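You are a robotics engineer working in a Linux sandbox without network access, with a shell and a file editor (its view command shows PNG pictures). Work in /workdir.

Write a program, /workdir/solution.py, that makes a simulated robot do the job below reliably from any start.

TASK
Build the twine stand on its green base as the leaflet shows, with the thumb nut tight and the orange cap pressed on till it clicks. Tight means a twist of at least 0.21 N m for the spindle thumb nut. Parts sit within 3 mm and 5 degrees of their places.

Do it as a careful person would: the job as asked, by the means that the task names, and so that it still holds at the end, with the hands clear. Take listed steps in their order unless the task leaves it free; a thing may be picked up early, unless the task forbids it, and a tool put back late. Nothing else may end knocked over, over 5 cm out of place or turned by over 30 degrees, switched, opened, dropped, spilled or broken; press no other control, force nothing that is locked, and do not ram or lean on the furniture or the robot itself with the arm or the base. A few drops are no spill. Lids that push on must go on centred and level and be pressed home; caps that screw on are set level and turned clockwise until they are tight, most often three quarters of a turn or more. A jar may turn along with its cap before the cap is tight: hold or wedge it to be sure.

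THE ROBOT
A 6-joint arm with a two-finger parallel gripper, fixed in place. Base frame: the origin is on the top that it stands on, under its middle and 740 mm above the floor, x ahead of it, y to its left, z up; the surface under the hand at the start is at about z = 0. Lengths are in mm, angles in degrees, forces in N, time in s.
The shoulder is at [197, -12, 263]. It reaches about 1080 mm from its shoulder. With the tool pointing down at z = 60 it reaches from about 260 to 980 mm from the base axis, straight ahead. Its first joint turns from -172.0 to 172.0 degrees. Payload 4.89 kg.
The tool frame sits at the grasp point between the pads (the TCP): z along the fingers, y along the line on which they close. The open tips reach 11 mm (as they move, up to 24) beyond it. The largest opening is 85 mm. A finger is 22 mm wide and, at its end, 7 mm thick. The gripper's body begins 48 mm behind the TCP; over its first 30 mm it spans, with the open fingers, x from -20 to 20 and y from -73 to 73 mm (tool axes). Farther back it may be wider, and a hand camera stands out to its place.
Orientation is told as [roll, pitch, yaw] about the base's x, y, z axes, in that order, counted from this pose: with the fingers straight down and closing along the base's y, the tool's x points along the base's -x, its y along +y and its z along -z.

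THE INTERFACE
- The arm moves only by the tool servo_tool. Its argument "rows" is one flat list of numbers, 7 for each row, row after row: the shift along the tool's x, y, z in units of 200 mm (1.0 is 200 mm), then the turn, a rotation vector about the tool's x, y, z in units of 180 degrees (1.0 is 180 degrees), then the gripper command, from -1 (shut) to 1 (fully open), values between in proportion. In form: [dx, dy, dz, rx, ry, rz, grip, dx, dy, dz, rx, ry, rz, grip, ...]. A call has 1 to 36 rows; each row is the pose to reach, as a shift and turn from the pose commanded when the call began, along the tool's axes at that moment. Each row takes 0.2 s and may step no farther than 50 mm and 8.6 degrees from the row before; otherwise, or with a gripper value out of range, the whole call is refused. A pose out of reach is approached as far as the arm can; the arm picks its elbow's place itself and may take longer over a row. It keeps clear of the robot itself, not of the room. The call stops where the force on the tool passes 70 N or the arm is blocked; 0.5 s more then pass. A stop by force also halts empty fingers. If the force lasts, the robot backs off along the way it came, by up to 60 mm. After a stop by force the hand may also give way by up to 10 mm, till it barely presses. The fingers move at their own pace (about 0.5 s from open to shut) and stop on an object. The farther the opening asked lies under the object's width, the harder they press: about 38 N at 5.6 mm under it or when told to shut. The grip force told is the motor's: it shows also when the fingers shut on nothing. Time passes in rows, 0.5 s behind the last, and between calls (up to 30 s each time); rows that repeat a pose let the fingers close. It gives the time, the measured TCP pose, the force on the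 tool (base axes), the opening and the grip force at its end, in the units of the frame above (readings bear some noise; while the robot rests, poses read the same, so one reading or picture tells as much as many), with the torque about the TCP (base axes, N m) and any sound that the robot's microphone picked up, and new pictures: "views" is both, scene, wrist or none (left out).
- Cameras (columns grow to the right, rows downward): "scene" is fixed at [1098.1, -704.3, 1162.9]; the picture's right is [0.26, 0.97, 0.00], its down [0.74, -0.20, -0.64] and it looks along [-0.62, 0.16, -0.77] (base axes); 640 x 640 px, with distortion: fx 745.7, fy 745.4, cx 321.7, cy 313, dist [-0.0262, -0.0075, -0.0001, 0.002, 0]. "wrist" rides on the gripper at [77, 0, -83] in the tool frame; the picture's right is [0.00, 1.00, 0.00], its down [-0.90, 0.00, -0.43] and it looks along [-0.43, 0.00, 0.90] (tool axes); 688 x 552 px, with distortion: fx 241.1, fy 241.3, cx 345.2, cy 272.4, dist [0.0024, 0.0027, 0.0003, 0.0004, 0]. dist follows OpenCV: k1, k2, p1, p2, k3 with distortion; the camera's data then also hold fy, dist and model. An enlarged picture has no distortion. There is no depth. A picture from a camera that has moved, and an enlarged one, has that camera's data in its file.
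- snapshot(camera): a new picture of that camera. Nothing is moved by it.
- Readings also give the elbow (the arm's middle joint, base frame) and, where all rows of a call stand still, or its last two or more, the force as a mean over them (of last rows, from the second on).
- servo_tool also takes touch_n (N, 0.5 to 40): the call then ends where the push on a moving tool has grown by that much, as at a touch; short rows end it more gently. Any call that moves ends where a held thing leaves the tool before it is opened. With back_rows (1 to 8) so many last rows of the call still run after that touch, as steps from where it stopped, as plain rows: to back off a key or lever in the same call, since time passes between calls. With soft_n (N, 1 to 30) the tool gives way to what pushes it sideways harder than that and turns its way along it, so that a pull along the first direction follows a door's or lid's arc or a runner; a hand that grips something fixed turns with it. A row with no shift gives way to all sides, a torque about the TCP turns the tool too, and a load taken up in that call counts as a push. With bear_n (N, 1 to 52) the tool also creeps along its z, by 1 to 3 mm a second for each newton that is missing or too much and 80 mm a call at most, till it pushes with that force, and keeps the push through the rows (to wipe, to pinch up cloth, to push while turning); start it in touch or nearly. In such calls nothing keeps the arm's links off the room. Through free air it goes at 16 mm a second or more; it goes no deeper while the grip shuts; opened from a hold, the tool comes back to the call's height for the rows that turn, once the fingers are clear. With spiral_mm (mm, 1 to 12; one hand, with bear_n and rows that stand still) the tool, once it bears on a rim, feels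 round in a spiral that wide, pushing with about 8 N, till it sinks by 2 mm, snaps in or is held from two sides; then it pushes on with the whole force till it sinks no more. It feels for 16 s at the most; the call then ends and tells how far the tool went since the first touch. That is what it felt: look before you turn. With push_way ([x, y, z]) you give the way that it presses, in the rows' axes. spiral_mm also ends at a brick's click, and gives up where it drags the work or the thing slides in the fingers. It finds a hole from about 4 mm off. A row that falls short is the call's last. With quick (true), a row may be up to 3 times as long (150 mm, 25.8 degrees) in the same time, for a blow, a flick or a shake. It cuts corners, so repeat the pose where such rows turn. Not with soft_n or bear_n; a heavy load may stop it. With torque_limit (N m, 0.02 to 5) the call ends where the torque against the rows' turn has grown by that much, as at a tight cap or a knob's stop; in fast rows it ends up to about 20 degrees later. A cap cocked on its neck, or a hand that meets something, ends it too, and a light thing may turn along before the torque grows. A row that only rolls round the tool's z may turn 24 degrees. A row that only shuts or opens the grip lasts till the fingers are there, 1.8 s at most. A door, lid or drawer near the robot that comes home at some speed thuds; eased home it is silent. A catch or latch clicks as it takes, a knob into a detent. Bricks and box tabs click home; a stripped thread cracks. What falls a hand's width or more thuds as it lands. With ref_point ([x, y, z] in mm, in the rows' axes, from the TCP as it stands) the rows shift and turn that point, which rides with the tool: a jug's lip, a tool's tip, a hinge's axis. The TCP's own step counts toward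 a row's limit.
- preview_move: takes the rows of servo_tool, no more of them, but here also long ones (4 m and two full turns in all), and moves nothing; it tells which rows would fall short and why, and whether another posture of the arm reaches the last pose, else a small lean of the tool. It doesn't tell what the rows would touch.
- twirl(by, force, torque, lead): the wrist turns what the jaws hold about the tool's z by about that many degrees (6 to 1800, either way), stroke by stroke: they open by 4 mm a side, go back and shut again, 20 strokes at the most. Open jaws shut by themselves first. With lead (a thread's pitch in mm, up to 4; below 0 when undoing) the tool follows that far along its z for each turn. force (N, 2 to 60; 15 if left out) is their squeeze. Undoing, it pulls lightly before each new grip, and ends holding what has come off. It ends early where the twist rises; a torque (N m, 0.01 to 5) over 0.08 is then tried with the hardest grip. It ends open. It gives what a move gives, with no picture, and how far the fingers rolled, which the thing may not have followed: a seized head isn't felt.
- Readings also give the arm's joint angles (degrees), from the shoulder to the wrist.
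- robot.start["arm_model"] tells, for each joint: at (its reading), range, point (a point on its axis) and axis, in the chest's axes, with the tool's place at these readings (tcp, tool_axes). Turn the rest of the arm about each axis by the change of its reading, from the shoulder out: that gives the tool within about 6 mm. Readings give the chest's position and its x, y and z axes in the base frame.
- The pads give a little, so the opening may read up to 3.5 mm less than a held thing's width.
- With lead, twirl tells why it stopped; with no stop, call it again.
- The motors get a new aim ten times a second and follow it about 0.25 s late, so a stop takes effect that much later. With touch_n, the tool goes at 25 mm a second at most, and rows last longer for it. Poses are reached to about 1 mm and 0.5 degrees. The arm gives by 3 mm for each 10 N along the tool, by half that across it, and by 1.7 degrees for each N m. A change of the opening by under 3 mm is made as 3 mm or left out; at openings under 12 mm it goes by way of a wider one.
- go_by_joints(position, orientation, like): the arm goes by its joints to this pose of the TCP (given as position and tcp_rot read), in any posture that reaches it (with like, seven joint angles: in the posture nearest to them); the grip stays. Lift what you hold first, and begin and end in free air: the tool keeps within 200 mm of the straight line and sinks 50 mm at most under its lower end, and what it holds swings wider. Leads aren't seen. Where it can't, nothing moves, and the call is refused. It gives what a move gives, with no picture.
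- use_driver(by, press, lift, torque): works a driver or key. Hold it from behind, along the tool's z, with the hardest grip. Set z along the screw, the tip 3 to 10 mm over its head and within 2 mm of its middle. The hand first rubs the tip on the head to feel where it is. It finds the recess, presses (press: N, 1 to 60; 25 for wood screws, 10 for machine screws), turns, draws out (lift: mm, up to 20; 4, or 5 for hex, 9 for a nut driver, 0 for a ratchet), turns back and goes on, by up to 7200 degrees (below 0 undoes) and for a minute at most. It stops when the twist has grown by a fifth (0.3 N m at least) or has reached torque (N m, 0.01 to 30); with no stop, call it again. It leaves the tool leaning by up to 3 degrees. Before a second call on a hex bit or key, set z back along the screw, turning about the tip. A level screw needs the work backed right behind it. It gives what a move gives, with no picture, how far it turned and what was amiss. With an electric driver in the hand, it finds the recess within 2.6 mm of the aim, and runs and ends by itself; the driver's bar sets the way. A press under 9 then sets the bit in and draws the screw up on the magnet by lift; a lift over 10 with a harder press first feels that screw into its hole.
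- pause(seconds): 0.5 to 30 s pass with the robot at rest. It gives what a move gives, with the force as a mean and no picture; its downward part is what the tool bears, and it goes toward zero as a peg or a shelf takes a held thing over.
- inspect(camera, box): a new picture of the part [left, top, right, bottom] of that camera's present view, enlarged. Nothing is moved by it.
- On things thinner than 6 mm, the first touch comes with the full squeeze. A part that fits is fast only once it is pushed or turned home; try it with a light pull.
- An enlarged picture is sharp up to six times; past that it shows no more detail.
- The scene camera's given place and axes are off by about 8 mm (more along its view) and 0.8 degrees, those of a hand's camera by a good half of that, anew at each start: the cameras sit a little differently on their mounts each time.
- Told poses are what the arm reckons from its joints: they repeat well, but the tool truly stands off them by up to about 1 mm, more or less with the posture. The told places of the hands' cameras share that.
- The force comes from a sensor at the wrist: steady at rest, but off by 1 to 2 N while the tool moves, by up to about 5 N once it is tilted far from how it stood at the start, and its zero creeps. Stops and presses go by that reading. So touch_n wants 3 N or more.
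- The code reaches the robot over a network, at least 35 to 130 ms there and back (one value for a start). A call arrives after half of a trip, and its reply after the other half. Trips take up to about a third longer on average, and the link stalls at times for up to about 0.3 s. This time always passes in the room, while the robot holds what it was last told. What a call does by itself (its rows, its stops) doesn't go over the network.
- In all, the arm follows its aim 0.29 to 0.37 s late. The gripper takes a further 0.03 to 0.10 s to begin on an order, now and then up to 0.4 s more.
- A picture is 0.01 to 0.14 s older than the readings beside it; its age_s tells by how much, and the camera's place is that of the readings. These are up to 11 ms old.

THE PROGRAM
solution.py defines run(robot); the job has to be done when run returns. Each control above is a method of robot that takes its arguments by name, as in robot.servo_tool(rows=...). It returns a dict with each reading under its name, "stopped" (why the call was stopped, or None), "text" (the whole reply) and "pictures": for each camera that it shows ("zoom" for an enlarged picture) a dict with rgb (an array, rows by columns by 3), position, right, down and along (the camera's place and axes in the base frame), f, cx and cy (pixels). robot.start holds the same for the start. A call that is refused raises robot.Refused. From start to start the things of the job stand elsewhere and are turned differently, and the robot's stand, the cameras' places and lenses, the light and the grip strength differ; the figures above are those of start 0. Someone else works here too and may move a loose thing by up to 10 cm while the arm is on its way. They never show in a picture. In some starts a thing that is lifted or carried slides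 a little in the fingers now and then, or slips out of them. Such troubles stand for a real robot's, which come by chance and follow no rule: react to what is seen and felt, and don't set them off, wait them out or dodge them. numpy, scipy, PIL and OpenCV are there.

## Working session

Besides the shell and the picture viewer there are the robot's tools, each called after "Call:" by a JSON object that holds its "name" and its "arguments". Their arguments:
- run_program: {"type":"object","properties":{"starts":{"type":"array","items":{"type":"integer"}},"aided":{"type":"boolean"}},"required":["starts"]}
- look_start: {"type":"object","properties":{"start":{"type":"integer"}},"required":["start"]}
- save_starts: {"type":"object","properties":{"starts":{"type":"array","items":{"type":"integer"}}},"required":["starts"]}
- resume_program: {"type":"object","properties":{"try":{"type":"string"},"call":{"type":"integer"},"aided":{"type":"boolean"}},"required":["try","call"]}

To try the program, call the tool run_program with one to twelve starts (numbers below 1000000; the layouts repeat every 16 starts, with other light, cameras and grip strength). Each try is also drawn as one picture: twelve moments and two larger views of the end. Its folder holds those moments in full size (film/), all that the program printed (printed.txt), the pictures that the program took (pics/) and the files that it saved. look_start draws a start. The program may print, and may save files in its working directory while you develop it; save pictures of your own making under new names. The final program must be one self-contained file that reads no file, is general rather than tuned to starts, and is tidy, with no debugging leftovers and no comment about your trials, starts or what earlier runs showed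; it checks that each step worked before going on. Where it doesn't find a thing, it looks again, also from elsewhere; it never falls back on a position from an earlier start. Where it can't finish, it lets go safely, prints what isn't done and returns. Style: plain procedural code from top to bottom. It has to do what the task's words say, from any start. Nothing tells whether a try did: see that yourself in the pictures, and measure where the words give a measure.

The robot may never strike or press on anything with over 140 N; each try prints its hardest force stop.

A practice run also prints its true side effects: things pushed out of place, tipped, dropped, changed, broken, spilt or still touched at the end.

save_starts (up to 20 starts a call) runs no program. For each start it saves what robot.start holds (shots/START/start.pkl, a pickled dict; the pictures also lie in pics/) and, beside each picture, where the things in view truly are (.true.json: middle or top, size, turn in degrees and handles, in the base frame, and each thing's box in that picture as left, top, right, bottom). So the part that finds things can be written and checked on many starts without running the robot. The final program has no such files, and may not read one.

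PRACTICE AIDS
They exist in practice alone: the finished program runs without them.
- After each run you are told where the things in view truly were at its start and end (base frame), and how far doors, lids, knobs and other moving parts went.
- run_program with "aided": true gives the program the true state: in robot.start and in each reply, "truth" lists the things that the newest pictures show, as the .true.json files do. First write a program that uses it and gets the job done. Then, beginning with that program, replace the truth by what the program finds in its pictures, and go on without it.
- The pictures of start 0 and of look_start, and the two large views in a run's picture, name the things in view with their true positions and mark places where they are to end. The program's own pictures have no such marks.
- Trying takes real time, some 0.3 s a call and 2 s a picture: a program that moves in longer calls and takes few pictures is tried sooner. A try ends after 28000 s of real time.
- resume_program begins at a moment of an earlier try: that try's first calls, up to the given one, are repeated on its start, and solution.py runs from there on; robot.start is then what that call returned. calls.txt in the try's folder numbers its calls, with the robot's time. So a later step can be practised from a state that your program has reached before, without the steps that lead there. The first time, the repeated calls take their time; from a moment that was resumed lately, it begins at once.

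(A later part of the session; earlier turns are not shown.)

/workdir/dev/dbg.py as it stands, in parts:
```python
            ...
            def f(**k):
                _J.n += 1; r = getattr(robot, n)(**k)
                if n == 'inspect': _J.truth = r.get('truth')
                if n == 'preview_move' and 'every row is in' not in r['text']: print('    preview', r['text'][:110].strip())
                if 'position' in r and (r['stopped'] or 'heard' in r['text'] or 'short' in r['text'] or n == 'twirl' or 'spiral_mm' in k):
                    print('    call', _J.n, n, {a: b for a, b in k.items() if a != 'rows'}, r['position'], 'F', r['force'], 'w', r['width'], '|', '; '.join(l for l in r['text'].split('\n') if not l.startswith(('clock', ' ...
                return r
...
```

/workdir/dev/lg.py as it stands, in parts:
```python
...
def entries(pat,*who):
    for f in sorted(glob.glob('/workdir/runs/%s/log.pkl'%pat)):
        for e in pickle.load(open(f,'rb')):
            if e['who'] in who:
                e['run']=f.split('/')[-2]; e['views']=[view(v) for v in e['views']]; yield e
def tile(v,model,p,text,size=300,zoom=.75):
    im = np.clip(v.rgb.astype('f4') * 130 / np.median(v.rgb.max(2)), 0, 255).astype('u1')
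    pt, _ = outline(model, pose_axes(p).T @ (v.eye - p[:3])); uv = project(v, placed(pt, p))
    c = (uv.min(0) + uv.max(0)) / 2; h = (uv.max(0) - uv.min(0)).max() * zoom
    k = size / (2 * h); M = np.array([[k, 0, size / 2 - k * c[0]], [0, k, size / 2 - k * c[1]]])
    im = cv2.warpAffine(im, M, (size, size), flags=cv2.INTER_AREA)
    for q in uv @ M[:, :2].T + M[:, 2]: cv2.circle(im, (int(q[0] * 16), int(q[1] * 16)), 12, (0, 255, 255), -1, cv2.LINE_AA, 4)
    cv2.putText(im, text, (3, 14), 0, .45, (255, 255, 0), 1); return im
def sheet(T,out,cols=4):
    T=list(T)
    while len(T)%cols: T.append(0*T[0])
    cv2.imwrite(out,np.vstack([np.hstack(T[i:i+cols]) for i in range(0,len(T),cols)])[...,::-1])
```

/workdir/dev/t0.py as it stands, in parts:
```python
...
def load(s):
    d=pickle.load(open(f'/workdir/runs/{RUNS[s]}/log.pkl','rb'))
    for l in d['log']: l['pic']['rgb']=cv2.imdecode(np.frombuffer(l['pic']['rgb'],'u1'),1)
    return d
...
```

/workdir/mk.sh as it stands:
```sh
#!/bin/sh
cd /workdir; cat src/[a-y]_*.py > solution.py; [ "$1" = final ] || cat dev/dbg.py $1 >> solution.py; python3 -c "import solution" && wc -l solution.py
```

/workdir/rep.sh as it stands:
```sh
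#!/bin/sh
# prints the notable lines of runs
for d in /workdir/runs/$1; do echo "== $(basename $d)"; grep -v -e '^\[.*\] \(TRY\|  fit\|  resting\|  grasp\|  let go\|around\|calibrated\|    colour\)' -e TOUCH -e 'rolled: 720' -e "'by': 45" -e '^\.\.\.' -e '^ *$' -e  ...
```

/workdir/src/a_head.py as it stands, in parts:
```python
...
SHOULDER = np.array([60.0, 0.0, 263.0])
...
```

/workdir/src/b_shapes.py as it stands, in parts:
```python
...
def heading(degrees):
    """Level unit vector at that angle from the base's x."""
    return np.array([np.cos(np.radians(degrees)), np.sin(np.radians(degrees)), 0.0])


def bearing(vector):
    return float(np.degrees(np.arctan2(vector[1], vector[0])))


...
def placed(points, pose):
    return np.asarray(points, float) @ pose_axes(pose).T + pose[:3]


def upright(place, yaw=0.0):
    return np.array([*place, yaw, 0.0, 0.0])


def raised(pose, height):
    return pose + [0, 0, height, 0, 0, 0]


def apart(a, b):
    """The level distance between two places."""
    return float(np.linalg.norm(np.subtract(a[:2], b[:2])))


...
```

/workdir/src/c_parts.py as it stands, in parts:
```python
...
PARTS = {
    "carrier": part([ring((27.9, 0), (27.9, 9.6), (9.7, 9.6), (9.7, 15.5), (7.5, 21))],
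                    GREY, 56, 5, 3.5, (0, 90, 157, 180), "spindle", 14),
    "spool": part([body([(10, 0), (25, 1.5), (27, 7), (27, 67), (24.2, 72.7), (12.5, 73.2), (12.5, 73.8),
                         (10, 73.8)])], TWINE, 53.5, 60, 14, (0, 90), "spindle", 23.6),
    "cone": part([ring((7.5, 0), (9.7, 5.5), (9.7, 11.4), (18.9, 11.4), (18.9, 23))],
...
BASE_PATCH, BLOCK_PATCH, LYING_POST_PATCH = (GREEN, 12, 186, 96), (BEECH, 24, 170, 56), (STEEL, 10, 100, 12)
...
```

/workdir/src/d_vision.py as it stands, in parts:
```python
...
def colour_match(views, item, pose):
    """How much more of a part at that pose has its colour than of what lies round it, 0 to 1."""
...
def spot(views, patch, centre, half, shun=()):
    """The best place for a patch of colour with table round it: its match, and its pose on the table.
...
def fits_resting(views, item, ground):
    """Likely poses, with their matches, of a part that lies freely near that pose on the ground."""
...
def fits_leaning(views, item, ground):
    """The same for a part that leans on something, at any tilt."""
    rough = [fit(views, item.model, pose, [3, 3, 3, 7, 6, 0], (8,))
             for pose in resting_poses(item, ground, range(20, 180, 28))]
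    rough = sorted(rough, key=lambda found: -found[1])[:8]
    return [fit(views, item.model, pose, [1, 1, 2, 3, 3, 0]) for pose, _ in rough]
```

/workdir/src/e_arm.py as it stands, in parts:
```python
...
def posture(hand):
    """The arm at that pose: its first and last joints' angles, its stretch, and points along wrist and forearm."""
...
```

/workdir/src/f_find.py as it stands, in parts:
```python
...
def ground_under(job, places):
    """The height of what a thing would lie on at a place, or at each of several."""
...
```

```bash
cd /workdir && ./mk.sh final && ./rep.sh '024_*' 200 45
```

```text
1189 solution.py
== 024_start15
DROP post (array([ 12., -101., 6.]), 90)
the post has to be turned over first
 call 305 {'bear_n': 5, 'spiral_mm': 4, [555.0, -210.8, 98.4] F [0.2, -0.9, 1.4] w 11.9 | the tool went since the first touch: [3.8, -3.6, -10.9]; stopped in row 2: it sank and bears again, or is held
DROP pulley (array([-171., 57., 7.]), 0)
DROP weight (array([-55., 119., 6.]), 180)
DROP cap (array([128., 144., 9.]), 180)
 call 496 {'touch_n': 6} [767.6, -47.2, 28.2] F [0.7, -2.1, -2.0] w 38.0 | the forearm leant on something, up to 74 N; hardest press of base, trunk or arm so far: 74 N; stopped in row 7: the arm was b
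the cap has to be turned over first
[528 1019s] SLID cap [ -6.34 0. -18.75 0. -45. 0. ] -> [ -6.34 -0. -17.52 0. -53.16 0. ] | true-est [0.6 0. 0.1] tilt 98
the cap has to be turned over first
 call 579 {} [551.4, -186.8, 156.8] F [-0.2, -0.2, 10.2] w 0.0 | heard: snap; hardest press of base, trunk or arm so far: 74 N; stops so far: 1
The twine stand is built.
cpu 196 calls 591
== 024_start2
DROP post (array([-18., -39., 20.]), 90)
 call 277 {'bear_n': 5, 'spiral_mm': 4, [504.0, -259.9, 87.8] F [0.7, -0.8, 1.7] w 12.0 | the tool went since the first touch: [0.6, -2.5, -21.3]; stopped in row 2: it sank and bears again, or is held
 call 311 pause {'seconds': 2} [468.5, -215.3, 102.1] F [0.7, 0.2, 0.2] w 48.0 | heard: thud, thud
DROP pulley (array([-125., 351., -723.]), 90)
[357 749s] leaning pulley 90:0.39 87:0.37 120:0.17 91:0.32 35:0.20 100:0.19 171:0.25 24:0.19
[357 749s] NOT MADE OUT pulley None m 0.00 | true-est [ 125.9 545.9 -730. ] tilt 90
[369 792s] leaning pulley 90:0.26 89:0.24 91:0.24 90:0.21 91:0.21 7:0.22 83:0.21 176:0.18
[369 792s] NOT MADE OUT pulley None m 0.00 | true-est [ 253.9 551.9 -730. ] tilt 90
[399 864s] leaning pulley 92:0.22 84:0.18 86:0.21 85:0.16 110:0.19 93:0.20 86:0.16 82:0.21
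[399 864s] NOT MADE OUT pulley None m 0.00 | true-est [-262.1 545.9 -730. ] tilt 90
[411 910s] leaning pulley 91:0.29 95:0.21 95:0.20 86:0.30 91:0.23 89:0.17 104:0.17 79:0.23
[411 910s] NOT MADE OUT pulley None m 0.00 | true-est [-194.1 545.9 -730. ] tilt 90
[441 983s] leaning pulley 92:0.38 89:0.35 92:0.33 102:0.23 92:0.39 89:0.38 96:0.24 86:0.29
[441 983s] NOT MADE OUT pulley None m 0.00 | true-est [ -14.1 545.9 -730. ] tilt 90
[453 1026s] leaning pulley 102:0.35 77:0.36 103:0.33 77:0.34 77:0.37 77:0.37 91:0.30 99:0.28
[453 1026s] NOT MADE OUT pulley None m 0.00 | true-est [ -34.1 545.9 -730. ] tilt 90
[483 1081s] leaning pulley 97:0.30 89:0.32 94:0.34 83:0.30 88:0.39 95:0.31 178:0.25 178:0.25
[483 1081s] NOT MADE OUT pulley None m 0.00 | true-est [ 125.9 545.9 -730. ] tilt 90
[495 1124s] leaning pulley 88:0.23 88:0.27 98:0.18 92:0.26 92:0.26 14:0.19 9:0.22 96:0.27
[495 1124s] NOT MADE OUT pulley None m 0.00 | true-est [ 253.9 551.9 -730. ] tilt 90
[525 1193s] leaning pulley 92:0.28 90:0.37 90:0.29 91:0.35 104:0.22 116:0.23 87:0.19 113:0.21
[525 1193s] NOT MADE OUT pulley None m 0.00 | true-est [ -14.1 545.9 -730. ] tilt 90
[537 1236s] leaning pulley 89:0.32 103:0.33 77:0.36 78:0.33 90:0.29 105:0.27 92:0.29 77:0.31
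[537 1236s] NOT MADE OUT pulley None m 0.00 | true-est [ -34.1 545.9 -730. ] tilt 90
[567 1312s] leaning pulley 88:0.27 86:0.16 84:0.17 111:0.16 96:0.23 85:0.16 76:0.15 75:0.14
[567 1312s] NOT MADE OUT pulley None m 0.00 | true-est [-262.1 545.9 -730. ] tilt 90
[579 1358s] leaning pulley 97:0.31 90:0.20 90:0.22 60:0.17 87:0.27 81:0.19 79:0.28 113:0.19
[579 1358s] NOT MADE OUT pulley None m 0.00 | true-est [-242.1 545.9 -730. ] tilt 90
[609 1431s] leaning pulley 174:0.50 6:0.46 169:0.43 159:0.38 173:0.44 6:0.42 9:0.38 5:0.34
[609 1431s] NOT MADE OUT pulley None m 0.00 | true-est [ 279.9 295.9 -730. ] tilt 90
[621 1471s] leaning pulley 149:0.23 150:0.23 32:0.22 24:0.23 3:0.21 149:0.23 168:0.29 179:0.24
[621 1471s] NOT MADE OUT pulley None m 0.00 | true-est [ 207.9 333.9 -730. ] tilt 90
the pulley was not found
Not fitted: pulley, weight, cap
cpu 643 calls 622
== 024_start3
DROP post (array([-15., -41., 20.]), 90)
[262 587s] leaning post 2:0.42 17:0.39 2:0.40 2:0.42 0:0.35 19:0.44 1:0.36 2:0.35
[262 587s] NOT MADE OUT post None m 0.00 | true-est [ 3.6 64.5 -41. ] tilt 90
[274 627s] leaning post 19:0.35 21:0.35 25:0.32 151:0.34 166:0.37 160:0.38 17:0.34 161:0.30
[274 627s] NOT MADE OUT post None m 0.00 | true-est [102.5 51.8 -41. ] tilt 90
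[304 702s] leaning post 81:0.38 93:0.39 102:0.37 80:0.38 91:0.38 81:0.39 92:0.36 107:0.29
[304 702s] NOT MADE OUT post None m 0.00 | true-est [ 234.8 -420.6 -35. ] tilt 90
[316 739s] leaning post 90:0.35 83:0.37 102:0.36 81:0.36 80:0.31 92:0.35 151:0.26 96:0.34
[316 739s] NOT MADE OUT post None m 0.00 | true-est [ 118.8 -420.6 -35. ] tilt 90
[346 805s] leaning post 76:0.34 73:0.32 118:0.28 90:0.36 76:0.31 118:0.31 51:0.34 53:0.33
[346 805s] NOT MADE OUT post None m 0.00 | true-est [456.8 207.4 -35. ] tilt 90
[358 838s] leaning post 83:0.39 112:0.36 85:0.40 82:0.35 116:0.36 117:0.37 116:0.37 82:0.40
[358 838s] NOT MADE OUT post None m 0.00 | true-est [428.8 131.4 -35. ] tilt 90
 call 381 {} [326.3, 171.2, 259.8] F [-0.2, 0.1, 0.6] w 60.4 | the upper arm leant on something, up to 39 N; stopped in row 20: the arm was blocked
the arm was held up on its way
 call 384 {} [306.6, 191.4, 257.5] F [0.2, -0.3, 0.2] w 60.4 | the upper arm leant on something, up to 44 N; hardest press of base, trunk or arm so far: 39 N; stopped in row 4: the arm was blocked
the arm was held up on its way
 call 387 {} [315.6, 193.4, 256.1] F [0.6, 0.1, 0.5] w 60.4 | the upper arm leant on something, up to 58 N; hardest press of base, trunk or arm so far: 58 N; stopped in row 3: the arm was blocked (upp
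the arm was held up on its way
 call 390 {} [306.8, 210.0, 253.7] F [-0.4, -0.1, 0.6] w 60.4 | the upper arm leant on something, up to 47 N; hardest press of base, trunk or arm so far: 58 N; stopped in row 4: the arm was blocked
the arm was held up on its way
 call 393 {} [300.3, 221.8, 252.2] F [-0.1, 0.5, 0.1] w 60.4 | the upper arm leant on something, up to 48 N; hardest press of base, trunk or arm so far: 58 N; stopped in row 4: the arm was blocked
the arm was held up on its way
 call 396 {} [280.8, 232.8, 249.8] F [0.7, -1.0, 1.1] w 60.4 | the upper arm leant on something, up to 54 N; hardest press of base, trunk or arm so far: 58 N; stopped in row 4: the arm was blocked (up
the arm was held up on its way
 call 399 {} [289.3, 234.2, 248.0] F [0.7, 0.1, 0.2] w 60.4 | the upper arm leant on something, up to 72 N; hardest press of base, trunk or arm so far: 72 N; stopped in row 3: the arm was blocked (upp
the arm was held up on its way
 call 402 {} [274.3, 240.9, 247.4] F [1.0, -0.3, 0.1] w 60.4 | the upper arm leant on something, up to 41 N; hardest press of base, trunk or arm so far: 72 N; stopped in row 4: the arm was blocked (up
the arm was held up on its way
 call 405 {} [283.7, 241.1, 246.5] F [0.7, 0.1, 1.0] w 60.4 | the upper arm leant on something, up to 74 N; hardest press of base, trunk or arm so far: 74 N; stopped in row 3: the arm was blocked (upp
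the arm was held up on its way
 call 408 {} [281.1, 247.0, 246.6] F [0.6, -0.6, 0.6] w 60.4 | the upper arm leant on something, up to 45 N; hardest press of base, trunk or arm so far: 74 N; stopped in row 4: the arm was blocked (up
the arm was held up on its way
 call 411 {} [278.3, 251.4, 246.4] F [0.4, 0.3, 0.9] w 60.4 | the upper arm leant on something, up to 45 N; hardest press of base, trunk or arm so far: 74 N; stopped in row 4: the arm was blocked (upp
the arm was held up on its way
the post could not be fitted
Not fitted: post, pulley, weight, cap
cpu 276 calls 413
== 024_start4
DROP post (array([ 26., -100., 6.]), 90)
[258 558s] leaning post 0:0.33 0:0.35 1:0.35 124:0.32 2:0.30 1:0.30 0:0.29 20:0.30
[258 558s] NOT MADE OUT post None m 0.00 | true-est [ 47.5 45.6 -55. ] tilt 90
[270 596s] leaning post 20:0.33 21:0.33 87:0.28 24:0.34 2:0.30 156:0.33 0:0.31 1:0.28
[270 596s] NOT MADE OUT post None m 0.00 | true-est [107.6 -33.7 -55. ] tilt 90
the post has to be turned over first
 call 349 {'bear_n': 5, 'spiral_mm': 4, [208.5, -504.6, 87.4] F [0.5, 1.5, 0.5] w 12.0 | the tool went since the first touch: [-1.6, -2.2, -21.5]; stopped in row 2: it sank and bears again, or is held
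DROP pulley (array([-127., 31., 21.]), 0)
DROP weight (array([51., 58., 14.]), 44)
[470 924s] leaning weight 136:0.68 44:0.69 135:0.68 45:0.68 44:0.68 45:0.69 135:0.68 44:0.68
[470 924s] NOT MADE OUT weight None m 0.00 | true-est [-2.2 -0.6 8.5] tilt 44
[511 996s] leaning weight 80:0.31 100:0.32 101:0.25 80:0.33 103:0.11 80:0.33 102:0.22 86:0.10
[511 996s] NOT MADE OUT weight None m 0.00 | true-est [ 234.7 -309.3 8.5] tilt 44
[523 1035s] leaning weight 88:0.30 89:0.27 87:0.37 87:0.36 89:0.22 87:0.37 95:0.36 84:0.29
[523 1035s] NOT MADE OUT weight None m 0.00 | true-est [ 230.7 -363.3 8.5] tilt 44
 call 548 {} [240.0, -107.7, 250.4] F [0.0, -0.8, -1.1] w 60.0 | the forearm leant on something, up to 249 N; hardest press of base, trunk or arm so far: 247 N; stopped in row 16: the arm was blocked 
the arm was held up on its way
 call 551 {} [246.7, -113.2, 248.4] F [-1.2, -0.2, -0.8] w 60.0 | the forearm leant on something, up to 140 N; hardest press of base, trunk or arm so far: 247 N; stopped in row 3: the arm was blocked 
the arm was held up on its way
 call 554 {} [254.0, -110.3, 248.1] F [-0.8, -0.9, -1.2] w 60.0 | the forearm leant on something, up to 135 N; hardest press of base, trunk or arm so far: 247 N; stopped in row 3: the arm was blocked 
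the arm was held up on its way
 call 557 {} [246.7, -90.1, 245.1] F [-1.4, -0.4, 0.4] w 59.7 | the forearm leant on something, up to 531 N; hardest press of base, trunk or arm so far: 524 N; stopped in row 4: the arm was blocked (f
the arm was held up on its way
 call 560 {} [253.9, -97.7, 243.3] F [0.0, -0.7, -0.8] w 59.7 | the forearm leant on something, up to 155 N; hardest press of base, trunk or arm so far: 524 N; stopped in row 3: the arm was blocked (f
the arm was held up on its way
 call 563 {} [257.4, -96.6, 243.7] F [-0.2, -0.1, -0.8] w 60.0 | the forearm leant on something, up to 193 N; hardest press of base, trunk or arm so far: 524 N; stopped in row 3: the arm was blocked (
the arm was held up on its way
 call 566 {} [250.3, -84.1, 243.2] F [-0.2, 0.2, -0.8] w 60.0 | the forearm leant on something, up to 370 N; hardest press of base, trunk or arm so far: 524 N; stopped in row 4: the arm was blocked (f
the arm was held up on its way
 call 569 {} [257.7, -91.4, 242.8] F [-0.2, 0.3, -0.3] w 60.0 | the forearm leant on something, up to 104 N; hardest press of base, trunk or arm so far: 524 N; stopped in row 3: the arm was blocked (f
the arm was held up on its way
 call 572 {} [261.2, -92.6, 243.7] F [-0.6, -0.2, -1.4] w 60.0 | the forearm leant on something, up to 160 N; hardest press of base, trunk or arm so far: 524 N; stopped in row 3: the arm was blocked (
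the arm was held up on its way
 call 575 {} [260.8, -92.1, 243.8] F [0.0, 0.0, -1.3] w 60.0 | the forearm leant on something, up to 285 N; hardest press of base, trunk or arm so far: 524 N; stopped in row 4: the arm was blocked (fo
the arm was held up on its way
 call 578 {} [262.7, -93.0, 244.4] F [-0.2, -0.4, -1.3] w 60.0 | the forearm leant on something, up to 172 N; hardest press of base, trunk or arm so far: 524 N; stopped in row 3: the arm was blocked (
the arm was held up on its way
the weight could not be fitted
Not fitted: weight, cap
cpu 293 calls 580
```

```bash
cd /workdir && ls runs/024_start4 runs/024_start4/film; tail -c 2500 runs/024_start4/printed.txt | head -30; python3 -c "
import pickle
s=pickle.load(open('shots/0/start.pkl','rb'))
print(s.keys()); print(s['arm_model'])"
```

```text
runs/024_start4:
calls.txt
film
film.png
fits.png
log.pkl
pics
printed.txt
solution.py
states.pkl

runs/024_start4/film:
00_0s.png
01_33s.png
02_93s.png
03_120s.png
04_155s.png
05_202s.png
06_284s.png
07_421s.png
08_554s.png
09_690s.png
10_952s.png
11_1110s.png
                                                                                                                                                                                                                                                                                                                                                                                                                                                                                                                                                                                                                                                                                                                                                                                                                                                                                                                                                                                                                                                                                                                                                                                                                                                                                                                                                                          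                                                                                                                                                                                                                                                                                                                                                                                                                                                                                                                                                                                                                                                                                                                                                                                                                                                                                                                                                                                                                                                                                                                                                                                                       
cpu 293 calls 580
dict_keys(['stopped', 'text', 'clock', 'position', 'tcp_rot', 'force', 'wrist_torque', 'width', 'grip_force', 'joint angles', 'elbow', 'chest position', 'chest axes', 'pictures', 'arm_model'])
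{'at': [-95.0, 7.52, 0.0, 90.3, 97.83, 90.01, -95.0], 'range': [[-170.0, 170.0], [-95.0, 112.0], [0.0, 0.0], [2.0, 164.0], [-66.0, 273.0], [-170.0, 170.0], [-175.0, 175.0]], 'point': [[60.0, 0.0, 0.0], [197.5, -12.0, 0.0], [197.5, -12.0, 0.0], [62.1, -56.0, 421.4], [28.3, -442.9, 368.1], [154.8, -453.9, 368.1], [146.0, -553.6, 268.1]], 'axis': [[0.0, 0.0, 1.0], [0.9962, -0.0872, 0.0], [0.0, 0.0, 0.0], [0.9962, -0.0872, 0.0], [-0.9962, 0.0872, 0.0], [0.0872, 0.9962, -0.0003], [-0.0002, -0.0003, -1.0]], 'slides': [False, False, False, False, False, False, False], 'tcp': [146.0, -553.6, 126.1], 'tool_axes': [[-1.0, 0.0001, 0.0002], [0.0001, 1.0, -0.0003], [-0.0002, -0.0003, -1.0]]}
```

View /workdir/runs/024_start4/film.png

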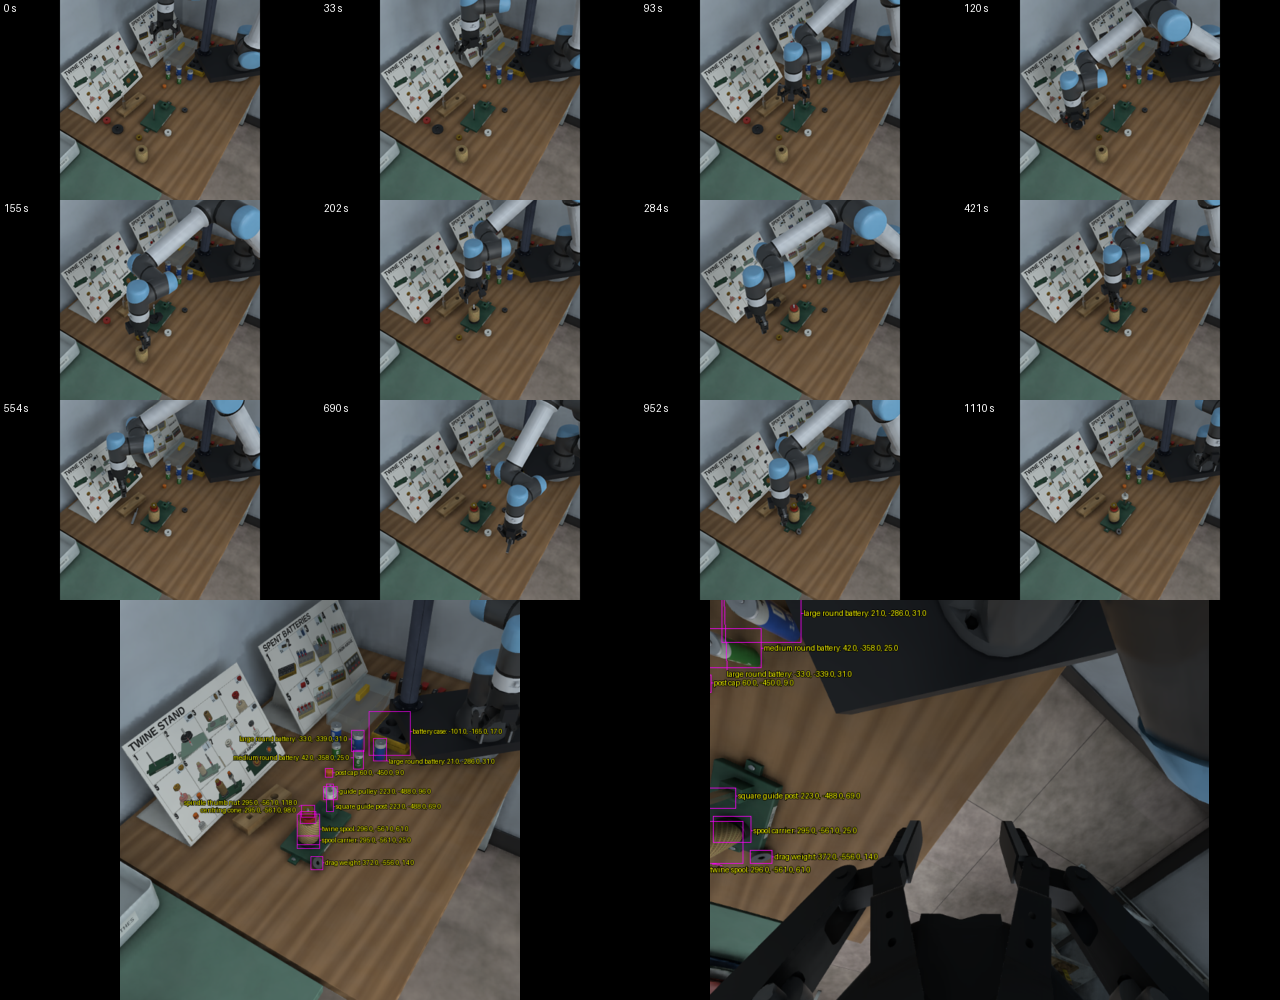

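```bash
cd /workdir && sed -n '494,497p' runs/024_start15/calls.txt | cut -c1-400; grep -n "call 496" runs/024_start15/printed.txt | cut -c1-600; grep -B12 -A6 "call 496" runs/024_start15/printed.txt | cut -c1-260; sed -n '546,549p' runs/024_start4/calls.txt | cut -c1-300; grep "call 548" runs/024_start4/printed.txt; grep "call 381" runs/024_start3/printed.txt;  grep "call 387" runs/024_start3/printed.txt; grep "around" runs/024_start4/printed.txt | tail -3;  grep "around" runs/024_start3/printed.txt | tail -3
```

```text
494 961.5 s inspect
495 963.1 s servo_tool
496 965.6 s servo_tool
497 966.8 s servo_tool
116:    call 496 servo_tool {'touch_n': 6} [767.6, -47.2, 28.2] F [0.7, -2.1, -2.0] w 38.0 | the forearm leant on something, up to 74 N; hardest press of base, trunk or arm so far: 74 N; stops so far: 1; stopped in row 7: the arm was blocked (forearm on something outside); the commanded pose is now the measured one
[451 892s]   fit height_in_place weight d [ 0.36 -0.05 -0.71 -0.    0.    0.  ] m 0.60 | true-est [ 0.3 -0.2  1.2] tilt 180
[451 892s] TRY cap
[463 906s]   resting cap [719.58 -99.49   8.     0.     0.     0.  ] m 0.64 | true-est [ 0.4 -0.5  0. ] tilt 0
[463 906s]   grasp cap 554 0 [719.58 -99.49  26.65   0.     0.     0.  ] [  0.     0.   -18.65   0.     0.     0.  ] 38
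[466 915s]   fit pick_up cap d [-0.1  -0.67  0.    0.    0.    0.  ] m 0.69 | true-est [0.5 0.2 0. ] tilt 0
[471 922s]   fit check_grip cap d [0.17 0.14 0.   0.   0.   0.  ] m 0.65 | true-est [-0.3  0.4 -0.3] tilt 0
DROP cap (array([128., 144.,   9.]), 180)
dropped on purpose
[478 934s] TRY cap
[491 948s]   resting cap [780.55 -43.27  10.     0.   180.     0.  ] m 0.69 | true-est [0.4 0.3 0. ] tilt 180
[491 948s]   grasp cap 358 136 [ 768.33  -46.55   25.39 -165.     60.      0.  ] [  7.     0.   -18.65   0.   120.     0.  ] 38
[494 962s]   fit pick_up cap d [-0.57 -0.23  0.    0.    0.    0.  ] m 0.67 | true-est [1.  0.5 0. ] tilt 180
    call 496 servo_tool {'touch_n': 6} [767.6, -47.2, 28.2] F [0.7, -2.1, -2.0] w 38.0 | the forearm leant on something, up to 74 N; hardest press of base, trunk or arm so far: 74 N; stops so far: 1; stopped in row 7: the arm was blocked (forearm on something 
[500 970s]   fit check_grip cap d [-0.76  0.06 -0.    0.    0.    0.  ] m 0.64 | true-est [-0.9  0.6 -0.2] tilt 178
the cap has to be turned over first
    call 504 servo_tool {'touch_n': 3} [737.2, 63.2, 25.7] F [0.6, -0.2, 2.2] w 22.1 | hardest press of base, trunk or arm so far: 74 N; stops so far: 1; stopped in row 26: TOUCH
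[504 986s]   let go cap [727.47  57.58  13.5 ] F [ 0.6 -0.2  2.2] gf 20.1
[506 988s] TRY cap
[519 1003s]   resting cap [718.71  48.87  11.   211.13  90.     0.  ] m 0.64 | true-est [ 0.1 -0.4 -0. ] tilt 98
546 1069.3 s preview_move
547 1069.4 s preview_move
548 1073.4 s servo_tool
549 1074.5 s servo_tool
    call 548 servo_tool {} [240.0, -107.7, 250.4] F [0.0, -0.8, -1.1] w 60.0 | the forearm leant on something, up to 249 N; hardest press of base, trunk or arm so far: 247 N; stops so far: 1; stopped in row 16: the arm was blocked (forearm on something outside); the commanded pose is now the measured one
    call 381 servo_tool {} [326.3, 171.2, 259.8] F [-0.2, 0.1, 0.6] w 60.4 | the upper arm leant on something, up to 39 N; stops so far: 1; stopped in row 20: the arm was blocked; the commanded pose is now the measured one
    call 387 servo_tool {} [315.6, 193.4, 256.1] F [0.6, 0.1, 0.5] w 60.4 | the upper arm leant on something, up to 58 N; hardest press of base, trunk or arm so far: 58 N; stops so far: 3; stopped in row 3: the arm was blocked (upper arm on something outside); the commanded pose is now the measured one
[288 638s] around {'block': [165.0, -656.0, 0.0, 128.0], 'pulley': [385.0, -511.0, 7.0, 0.0], 'weight': [259.0, -389.0, 6.0, 0.0], 'cap': [61.0, -451.0, 8.0, 0.0], 'post': [247.0, -653.0, 64.0, 156.0]} leaflets [[97.0, -699.0, 0.0, 45.0]]
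[492 977s] around {'block': [165.0, -656.0, 0.0, 128.0], 'cap': [61.0, -451.0, 8.0, 0.0], 'weight': [149.0, -101.0, 6.0, 0.0]} leaflets [[97.0, -699.0, 0.0, 45.0]]
[541 1066s] around {'block': [166.0, -656.0, 0.0, 128.0], 'cap': [61.0, -451.0, 8.0, 0.0], 'weight': [167.0, -57.0, 6.0, 0.0]} leaflets [[97.0, -699.0, 0.0, 45.0]]
[292 671s] around {'block': [636.0, -286.0, 0.0, 173.0], 'pulley': [414.0, -429.0, 7.0, 0.0], 'weight': [784.0, -339.0, 6.0, 0.0], 'cap': [454.0, -245.0, 8.0, 0.0], 'post': [320.0, 185.0, 64.0, 0.0]} leaflets [[717.0, -384.0, 0.0, 90.0]]
[334 777s] around {'block': [636.0, -286.0, 0.0, 173.0], 'pulley': [414.0, -429.0, 7.0, 0.0], 'weight': [784.0, -339.0, 6.0, 0.0], 'cap': [454.0, -243.0, 8.0, 0.0], 'post': [320.0, -435.0, 64.0, 0.0]} leaflets [[717.0, -384.0, 0.0, 90.0]]
[376 879s] around {'block': [636.0, -286.0, 0.0, 173.0], 'pulley': [412.0, -429.0, 7.0, 0.0], 'weight': [784.0, -337.0, 6.0, 0.0], 'cap': [454.0, -245.0, 8.0, 0.0], 'post': [224.0, 185.0, 64.0, 0.0]} leaflets [[717.0, -384.0, 0.0, 90.0]]
```

View /workdir/runs/024_start15/film.png

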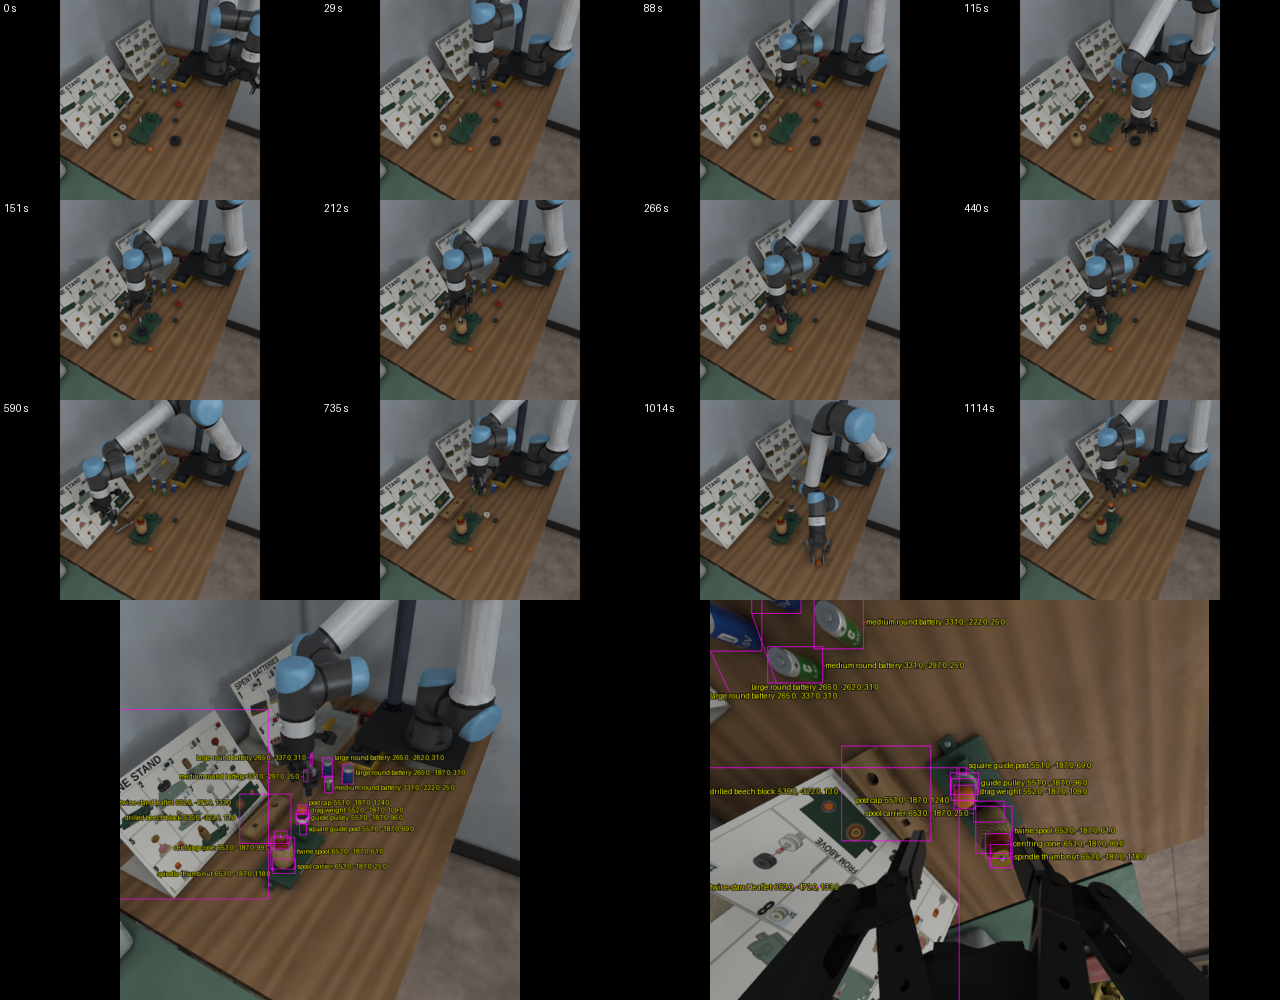

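```bash
cd /workdir && cat > /tmp/a.py <<'E'
exec(open('/workdir/dev/lg.py').read())
h=np.array([768.33,-46.55,25.39,-165.,60.,0.]); a=posture(h); print(a)
for h in ([240.0, -107.7, 250.4],[326.3, 171.2, 259.8]):
  for yaw in range(0,360,45):
    a=posture(upright(h,yaw)); print(h,yaw,round(a.swing),round(a.stretch),a.links[-1])
for s in [0,1,2,3,4,5,6,7,8,9,10,11,12,13,14,15]:
    import json
    st=pickle.load(open('shots/%d/start.pkl'%s,'rb'))
    t=json.load(open(glob.glob('shots/%d/pics/*scene*.true.json'%s)[0]))
    t=t['things'] if isinstance(t,dict) else t
    P={x['name']:np.array(x['centre']) for x in t if 'centre' in x}
    names=['spool carrier','twine spool','centring cone','spindle thumb nut','square guide post','guide pulley','drag weight','post cap']
    b=[v for k,v in P.items() if 'base' in k]
    print(s, b and b[0], 'dist', [round(apart(P[n],SHOULDER)) for n in names if n in P], 'bear', [round(bearing(P[n]-SHOULDER)) for n in names if n in P], 'frombase', b and [round(apart(P[n],b[0])) for n in names if n in P])
E
python3 /tmp/a.py
```

```text
namespace(swing=np.float64(-26.324470031635077), roll=np.float64(156.26782578831202), stretch=np.float64(479.0587758715484), links=array([[ 565.89, -100.79,  146.39],
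       [ 538.58,  -87.28,  106.75],
       [ 511.26,  -73.76,   67.11],
       [ 481.55, -133.82,   67.11],
       [ 451.84, -193.87,   67.11],
       [ 443.23, -189.61,  131.4 ],
       [ 434.62, -185.35,  195.68],
       [ 426.02, -181.09,  259.97],
       [ 417.41, -176.83,  324.26],
       [ 408.8 , -172.57,  388.54],
       [ 400.19, -168.31,  452.83]]), back=array([-0.82,  0.4 ,  0.41]))
[240.0, -107.7, 250.4] 0 -71 237 [-48.48 308.02 532.38]
[240.0, -107.7, 250.4] 45 -71 237 [-48.48 308.02 532.38]
[240.0, -107.7, 250.4] 90 -71 237 [-48.48 308.02 532.38]
[240.0, -107.7, 250.4] 135 -71 237 [-48.48 308.02 532.38]
[240.0, -107.7, 250.4] 180 -71 237 [-48.48 308.02 532.38]
[240.0, -107.7, 250.4] 225 -71 237 [-48.48 308.02 532.38]
[240.0, -107.7, 250.4] 270 -71 237 [-48.48 308.02 532.38]
[240.0, -107.7, 250.4] 315 -71 237 [-48.48 308.02 532.38]
[326.3, 171.2, 259.8] 0 8 303 [-112.75  -23.34  649.01]
[326.3, 171.2, 259.8] 45 8 303 [-112.75  -23.34  649.01]
[326.3, 171.2, 259.8] 90 8 303 [-112.75  -23.34  649.01]
[326.3, 171.2, 259.8] 135 8 303 [-112.75  -23.34  649.01]
[326.3, 171.2, 259.8] 180 8 303 [-112.75  -23.34  649.01]
[326.3, 171.2, 259.8] 225 8 303 [-112.75  -23.34  649.01]
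[326.3, 171.2, 259.8] 270 8 303 [-112.75  -23.34  649.01]
[326.3, 171.2, 259.8] 315 8 303 [-112.75  -23.34  649.01]
0 [] dist [897, 737, 378, 440, 673, 585, 540, 416] bear [-78, -57, -80, -49, -80, -57, -79, -64] frombase []
1 [] dist [680, 775, 521, 567, 732, 544, 812, 910] bear [-5, -4, -12, -10, -27, -26, -14, -18] frombase []
2 [] dist [510, 772, 811, 463, 708, 335, 730, 615] bear [-15, -17, -32, -51, -37, -30, -27, -34] frombase []
3 [] dist [721, 629, 915, 428, 691, 556, 798, 465] bear [1, -3, -19, -24, -25, -51, -25, -32] frombase []
4 [] dist [787, 789, 816, 729, 708, 605, 436, 450] bear [-72, -57, -77, -64, -79, -58, -63, -90] frombase []
5 [] dist [874, 859, 540, 539, 730, 567, 528, 893] bear [-23, -17, -41, -33, -27, -38, -28, -12] frombase []
6 [] dist [774, 847, 605, 598, 731, 423, 528, 798] bear [-4, -16, -26, -4, -27, -25, -29, -26] frombase []
7 [] dist [577, 638, 587, 932, 784, 918, 835, 667] bear [7, -4, 18, 7, 14, -7, -7, 11] frombase []
8 [] dist [838, 588, 439, 451, 744, 527, 439, 649] bear [-13, -6, -15, -2, -26, -31, -25, -24] frombase []
9 [] dist [850, 822, 745, 632, 642, 711, 495, 861] bear [-20, -7, -20, -35, -28, -9, -46, -13] frombase []
10 [] dist [763, 856, 710, 480, 722, 550, 594, 769] bear [-5, -22, -18, -27, -26, -32, -25, -31] frombase []
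11 [] dist [901, 542, 909, 875, 798, 719, 694, 673] bear [-21, -10, -2, -10, -5, -30, -8, -31] frombase []
12 [] dist [873, 672, 398, 366, 755, 488, 460, 829] bear [-24, -4, -10, -7, -26, -7, -27, -17] frombase []
13 [] dist [849, 761, 640, 580, 645, 456, 542, 904] bear [-21, -8, -17, -46, -30, -24, -6, -18] frombase []
14 [] dist [901, 844, 624, 454, 830, 530, 494, 683] bear [-18, -7, -8, -5, -24, -5, -29, -30] frombase []
15 [] dist [557, 749, 336, 486, 616, 680, 441, 668] bear [-1, -21, -18, -55, -32, -26, -9, -9] frombase []
```

```bash
cd /workdir && cat > /tmp/a.py <<'E'
exec(open('/workdir/dev/lg.py').read())
T=[]
for e in entries('024_start4','rest'):
    if e['n']!=470: continue
    job=SimpleNamespace(base=e['base'],poses=e['poses']); item=PARTS[e['name']]
    g=raised(e['pose'],-item.grip); print(g)
    for p,m in fits_leaning(e['views'],item,g)[:3]:
        pts=placed(item.model.cloud,p); gaps=pts[:,2]-ground_under(job,pts)
        print(p,m,gaps.min(),np.percentile(gaps,[2,4,10,20]),colour_match(e['views'],item,p), e['truth']['centre'])
    for v in e['views']: T.append(tile(v,item.model,p,'w',400,1.2))
sheet(T,'pics/s.png',2)
for e in entries('024_start3','survey'):
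    if e['n']<280: continue
    c=placed([-15,-41,0],e['base'])
    print(e['n'],c,spot(e['views'],LYING_POST_PATCH,c,60),spot(e['views'],LYING_POST_PATCH,c,500),spot(e['views'],PARTS['post'].patch,c,500))
# how far back does the elbow go in the logged views
L=[]
for e in entries('019_*','survey','rest','pick_up','height_in_place'):
    for v in e['views']:
        a=posture(v.hand); L.append(((a.links[-1]-SHOULDER)@heading(a.swing),e['who'],e['run']))
print(sorted(L)[:12])
E
python3 /tmp/a.py
```

```text
[ 374.22 -555.43    0.      0.      0.      0.  ]
[ 372.56 -556.78   13.39  226.53  135.89    0.  ] 0.6780016695695079 -0.768245770085267 [1.22 1.97 4.51 7.26] 0.14364099691064303 [372.0, -556.0, 14.0]
[ 372.78 -556.73   14.02   44.67   43.56    0.  ] 0.6878230021627139 -0.07427241924287209 [1.95 2.74 5.34 7.76] 0.15260262836635735 [372.0, -556.0, 14.0]
[ 372.42 -556.51   13.96  220.08  135.34    0.  ] 0.6765925502739099 -0.2654990538783615 [1.88 2.76 5.07 7.87] 0.14172250806745706 [372.0, -556.0, 14.0]
292 [ 689.13 -228.43   -0.01] (0.34674039483070374, array([ 689.13, -228.43,    0.  ,    4.  ,    0.  ,    0.  ])) (0.6064856052398682, array([ 593.13, -388.43,    0.  ,    0.  ,    0.  ,    0.  ])) (0.7846574187278748, array([ 387.13, -222.43,    0.  ,    0.  ,    0.  ,    0.  ]))
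334 [ 689.13 -228.43   -0.01] (0.38016998767852783, array([ 689.13, -228.43,    0.  ,    4.  ,    0.  ,    0.  ])) (0.5255484580993652, array([ 597.13, -388.43,    0.  ,    0.  ,    0.  ,    0.  ])) (0.8290079832077026, array([ 387.13, -222.43,    0.  ,    0.  ,    0.  ,    0.  ]))
376 [ 689.13 -228.43   -0.01] (0.16424329578876495, array([ 737.13, -216.43,    0.  ,    8.  ,    0.  ,    0.  ])) (0.43629753589630127, array([ 601.13, -388.43,    0.  ,  176.  ,    0.  ,    0.  ])) (0.8334992527961731, array([ 385.13, -220.43,    0.  ,    0.  ,    0.  ,    0.  ]))
[(np.float64(-67.76465341623086), 'rest', '019_start15'), (np.float64(-59.911602935892674), 'rest', '019_start2'), (np.float64(-59.52704717149948), 'rest', '019_start15'), (np.float64(-33.22164703182654), 'survey', '019_start2'), (np.float64(-5.677689129950912), 'survey', '019_start2'), (np.float64(-4.895906133402743), 'rest', '019_start2'), (np.float64(-3.355073156667729), 'survey', '019_start4'), (np.float64(13.114573477512394), 'survey', '019_start15'), (np.float64(14.266063660677975), 'rest', '019_start6'), (np.float64(21.687661129370056), 'survey', '019_start4'), (np.float64(37.52064013682184), 'rest', '019_start6'), (np.float64(37.9183580074486), 'survey', '019_start15')]
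```

View /workdir/pics/s.png

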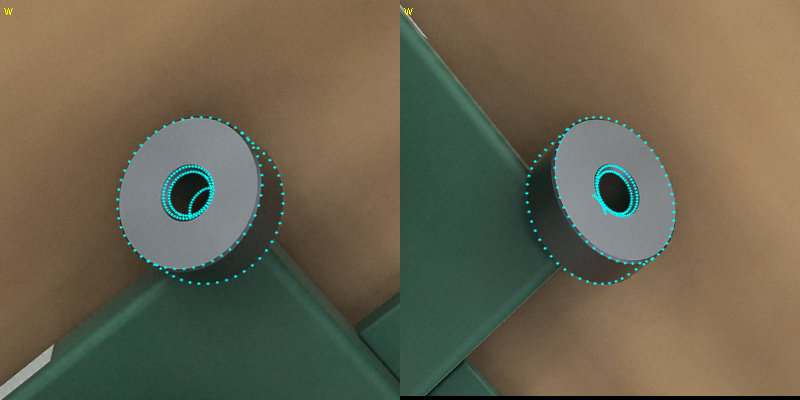

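```bash
cd /workdir && cat > /tmp/a.py <<'E'
exec(open('/workdir/dev/lg.py').read())
import copy,collections
def cm(views,item,p,k):
    it=copy.copy(item); m,s=item.patch[0]; it.patch=((m,(s[0],s[1],s[2]*k)),)+item.patch[1:]
    return colour_match(views,it,p)
R=collections.defaultdict(list)
for e in entries('02[2-4]_*','rest'):
    item=PARTS[e['name']]; p=e['out'][0]
    t=e['truth']
    if p is None:
        if t and apart(t['centre'],e['pose'])<15: g=raised(e['pose'],-item.grip); p=max(fits_leaning(e['views'],item,g),key=lambda f:f[1])[0]; kind='missed'
        else:
            g=raised(e['pose'],-item.grip); p,m=max(fits_resting(e['views'],item,g),key=lambda f:f[1]); kind='false'
            print(e['run'],e['n'],e['name'],'false m %.2f'%m,['%.2f'%cm(e['views'],item,p,k) for k in (1,1.6,2.5)]); continue
    else: kind='true' if t and np.linalg.norm(placed(item.middle,p)-t['centre'])<6 else 'wrong'
    R[e['name'],kind].append([cm(e['views'],item,p,k) for k in (1,1.6,2.5)])
for k,v in sorted(R.items()): print(k,len(v),np.min(v,0),np.median(v,0))
E
time python3 /tmp/a.py
```

```text
024_start2 357 pulley false m 0.43 ['0.20', '0.20', '0.20']
024_start2 369 pulley false m 0.26 ['0.43', '0.44', '0.44']
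024_start2 399 pulley false m 0.28 ['0.15', '0.15', '0.16']
024_start2 411 pulley false m 0.32 ['0.21', '0.23', '0.24']
024_start2 441 pulley false m 0.32 ['0.39', '0.41', '0.41']
024_start2 453 pulley false m 0.30 ['0.27', '0.27', '0.28']
024_start2 483 pulley false m 0.38 ['0.22', '0.20', '0.20']
024_start2 495 pulley false m 0.25 ['0.40', '0.41', '0.41']
024_start2 525 pulley false m 0.34 ['0.40', '0.41', '0.41']
024_start2 537 pulley false m 0.32 ['0.17', '0.17', '0.17']
024_start2 567 pulley false m 0.27 ['0.15', '0.15', '0.16']
024_start2 579 pulley false m 0.32 ['0.25', '0.28', '0.29']
024_start2 609 pulley false m 0.26 ['0.24', '0.27', '0.28']
024_start2 621 pulley false m 0.25 ['0.40', '0.47', '0.49']
024_start3 262 post false m 0.40 ['-0.02', '-0.02', '-0.02']
024_start3 274 post false m 0.37 ['-0.00', '0.00', '0.00']
024_start3 304 post false m 0.39 ['0.20', '0.23', '0.24']
024_start3 316 post false m 0.36 ['0.24', '0.26', '0.26']
024_start3 346 post false m 0.35 ['0.04', '0.03', '0.03']
024_start3 358 post false m 0.32 ['-0.02', '-0.04', '-0.05']
024_start4 258 post false m 0.38 ['-0.00', '-0.00', '-0.00']
024_start4 270 post false m 0.32 ['-0.00', '-0.00', '-0.00']
024_start4 511 weight false m 0.14 ['-0.11', '-0.12', '-0.12']
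024_start4 523 weight false m 0.26 ['0.27', '0.27', '0.27']
('cap', 'true') 4 [0.81 0.81 0.81] [0.86 0.86 0.86]
('carrier', 'true') 29 [0.66 0.71 0.73] [0.77 0.81 0.84]
('carrier', 'wrong') 15 [0.01 0.04 0.06] [0.27 0.41 0.42]
('cone', 'true') 39 [0.79 0.79 0.79] [0.86 0.86 0.86]
('nut', 'true') 15 [0.8 0.8 0.8] [0.85 0.85 0.85]
('nut', 'wrong') 10 [-0.33 -0.33 -0.33] [0. 0. 0.]
('post', 'true') 11 [0.4  0.5  0.51] [0.52 0.62 0.66]
('pulley', 'true') 7 [0.78 0.81 0.83] [0.83 0.88 0.9 ]
('spool', 'true') 25 [0.59 0.61 0.62] [0.67 0.69 0.7 ]
('weight', 'missed') 1 [0.15 0.36 0.53] [0.15 0.36 0.53]
('weight', 'true') 4 [0.56 0.71 0.72] [0.64 0.72 0.74]
real	1m41.496s
user	1m39.576s
sys	0m4.530s
```

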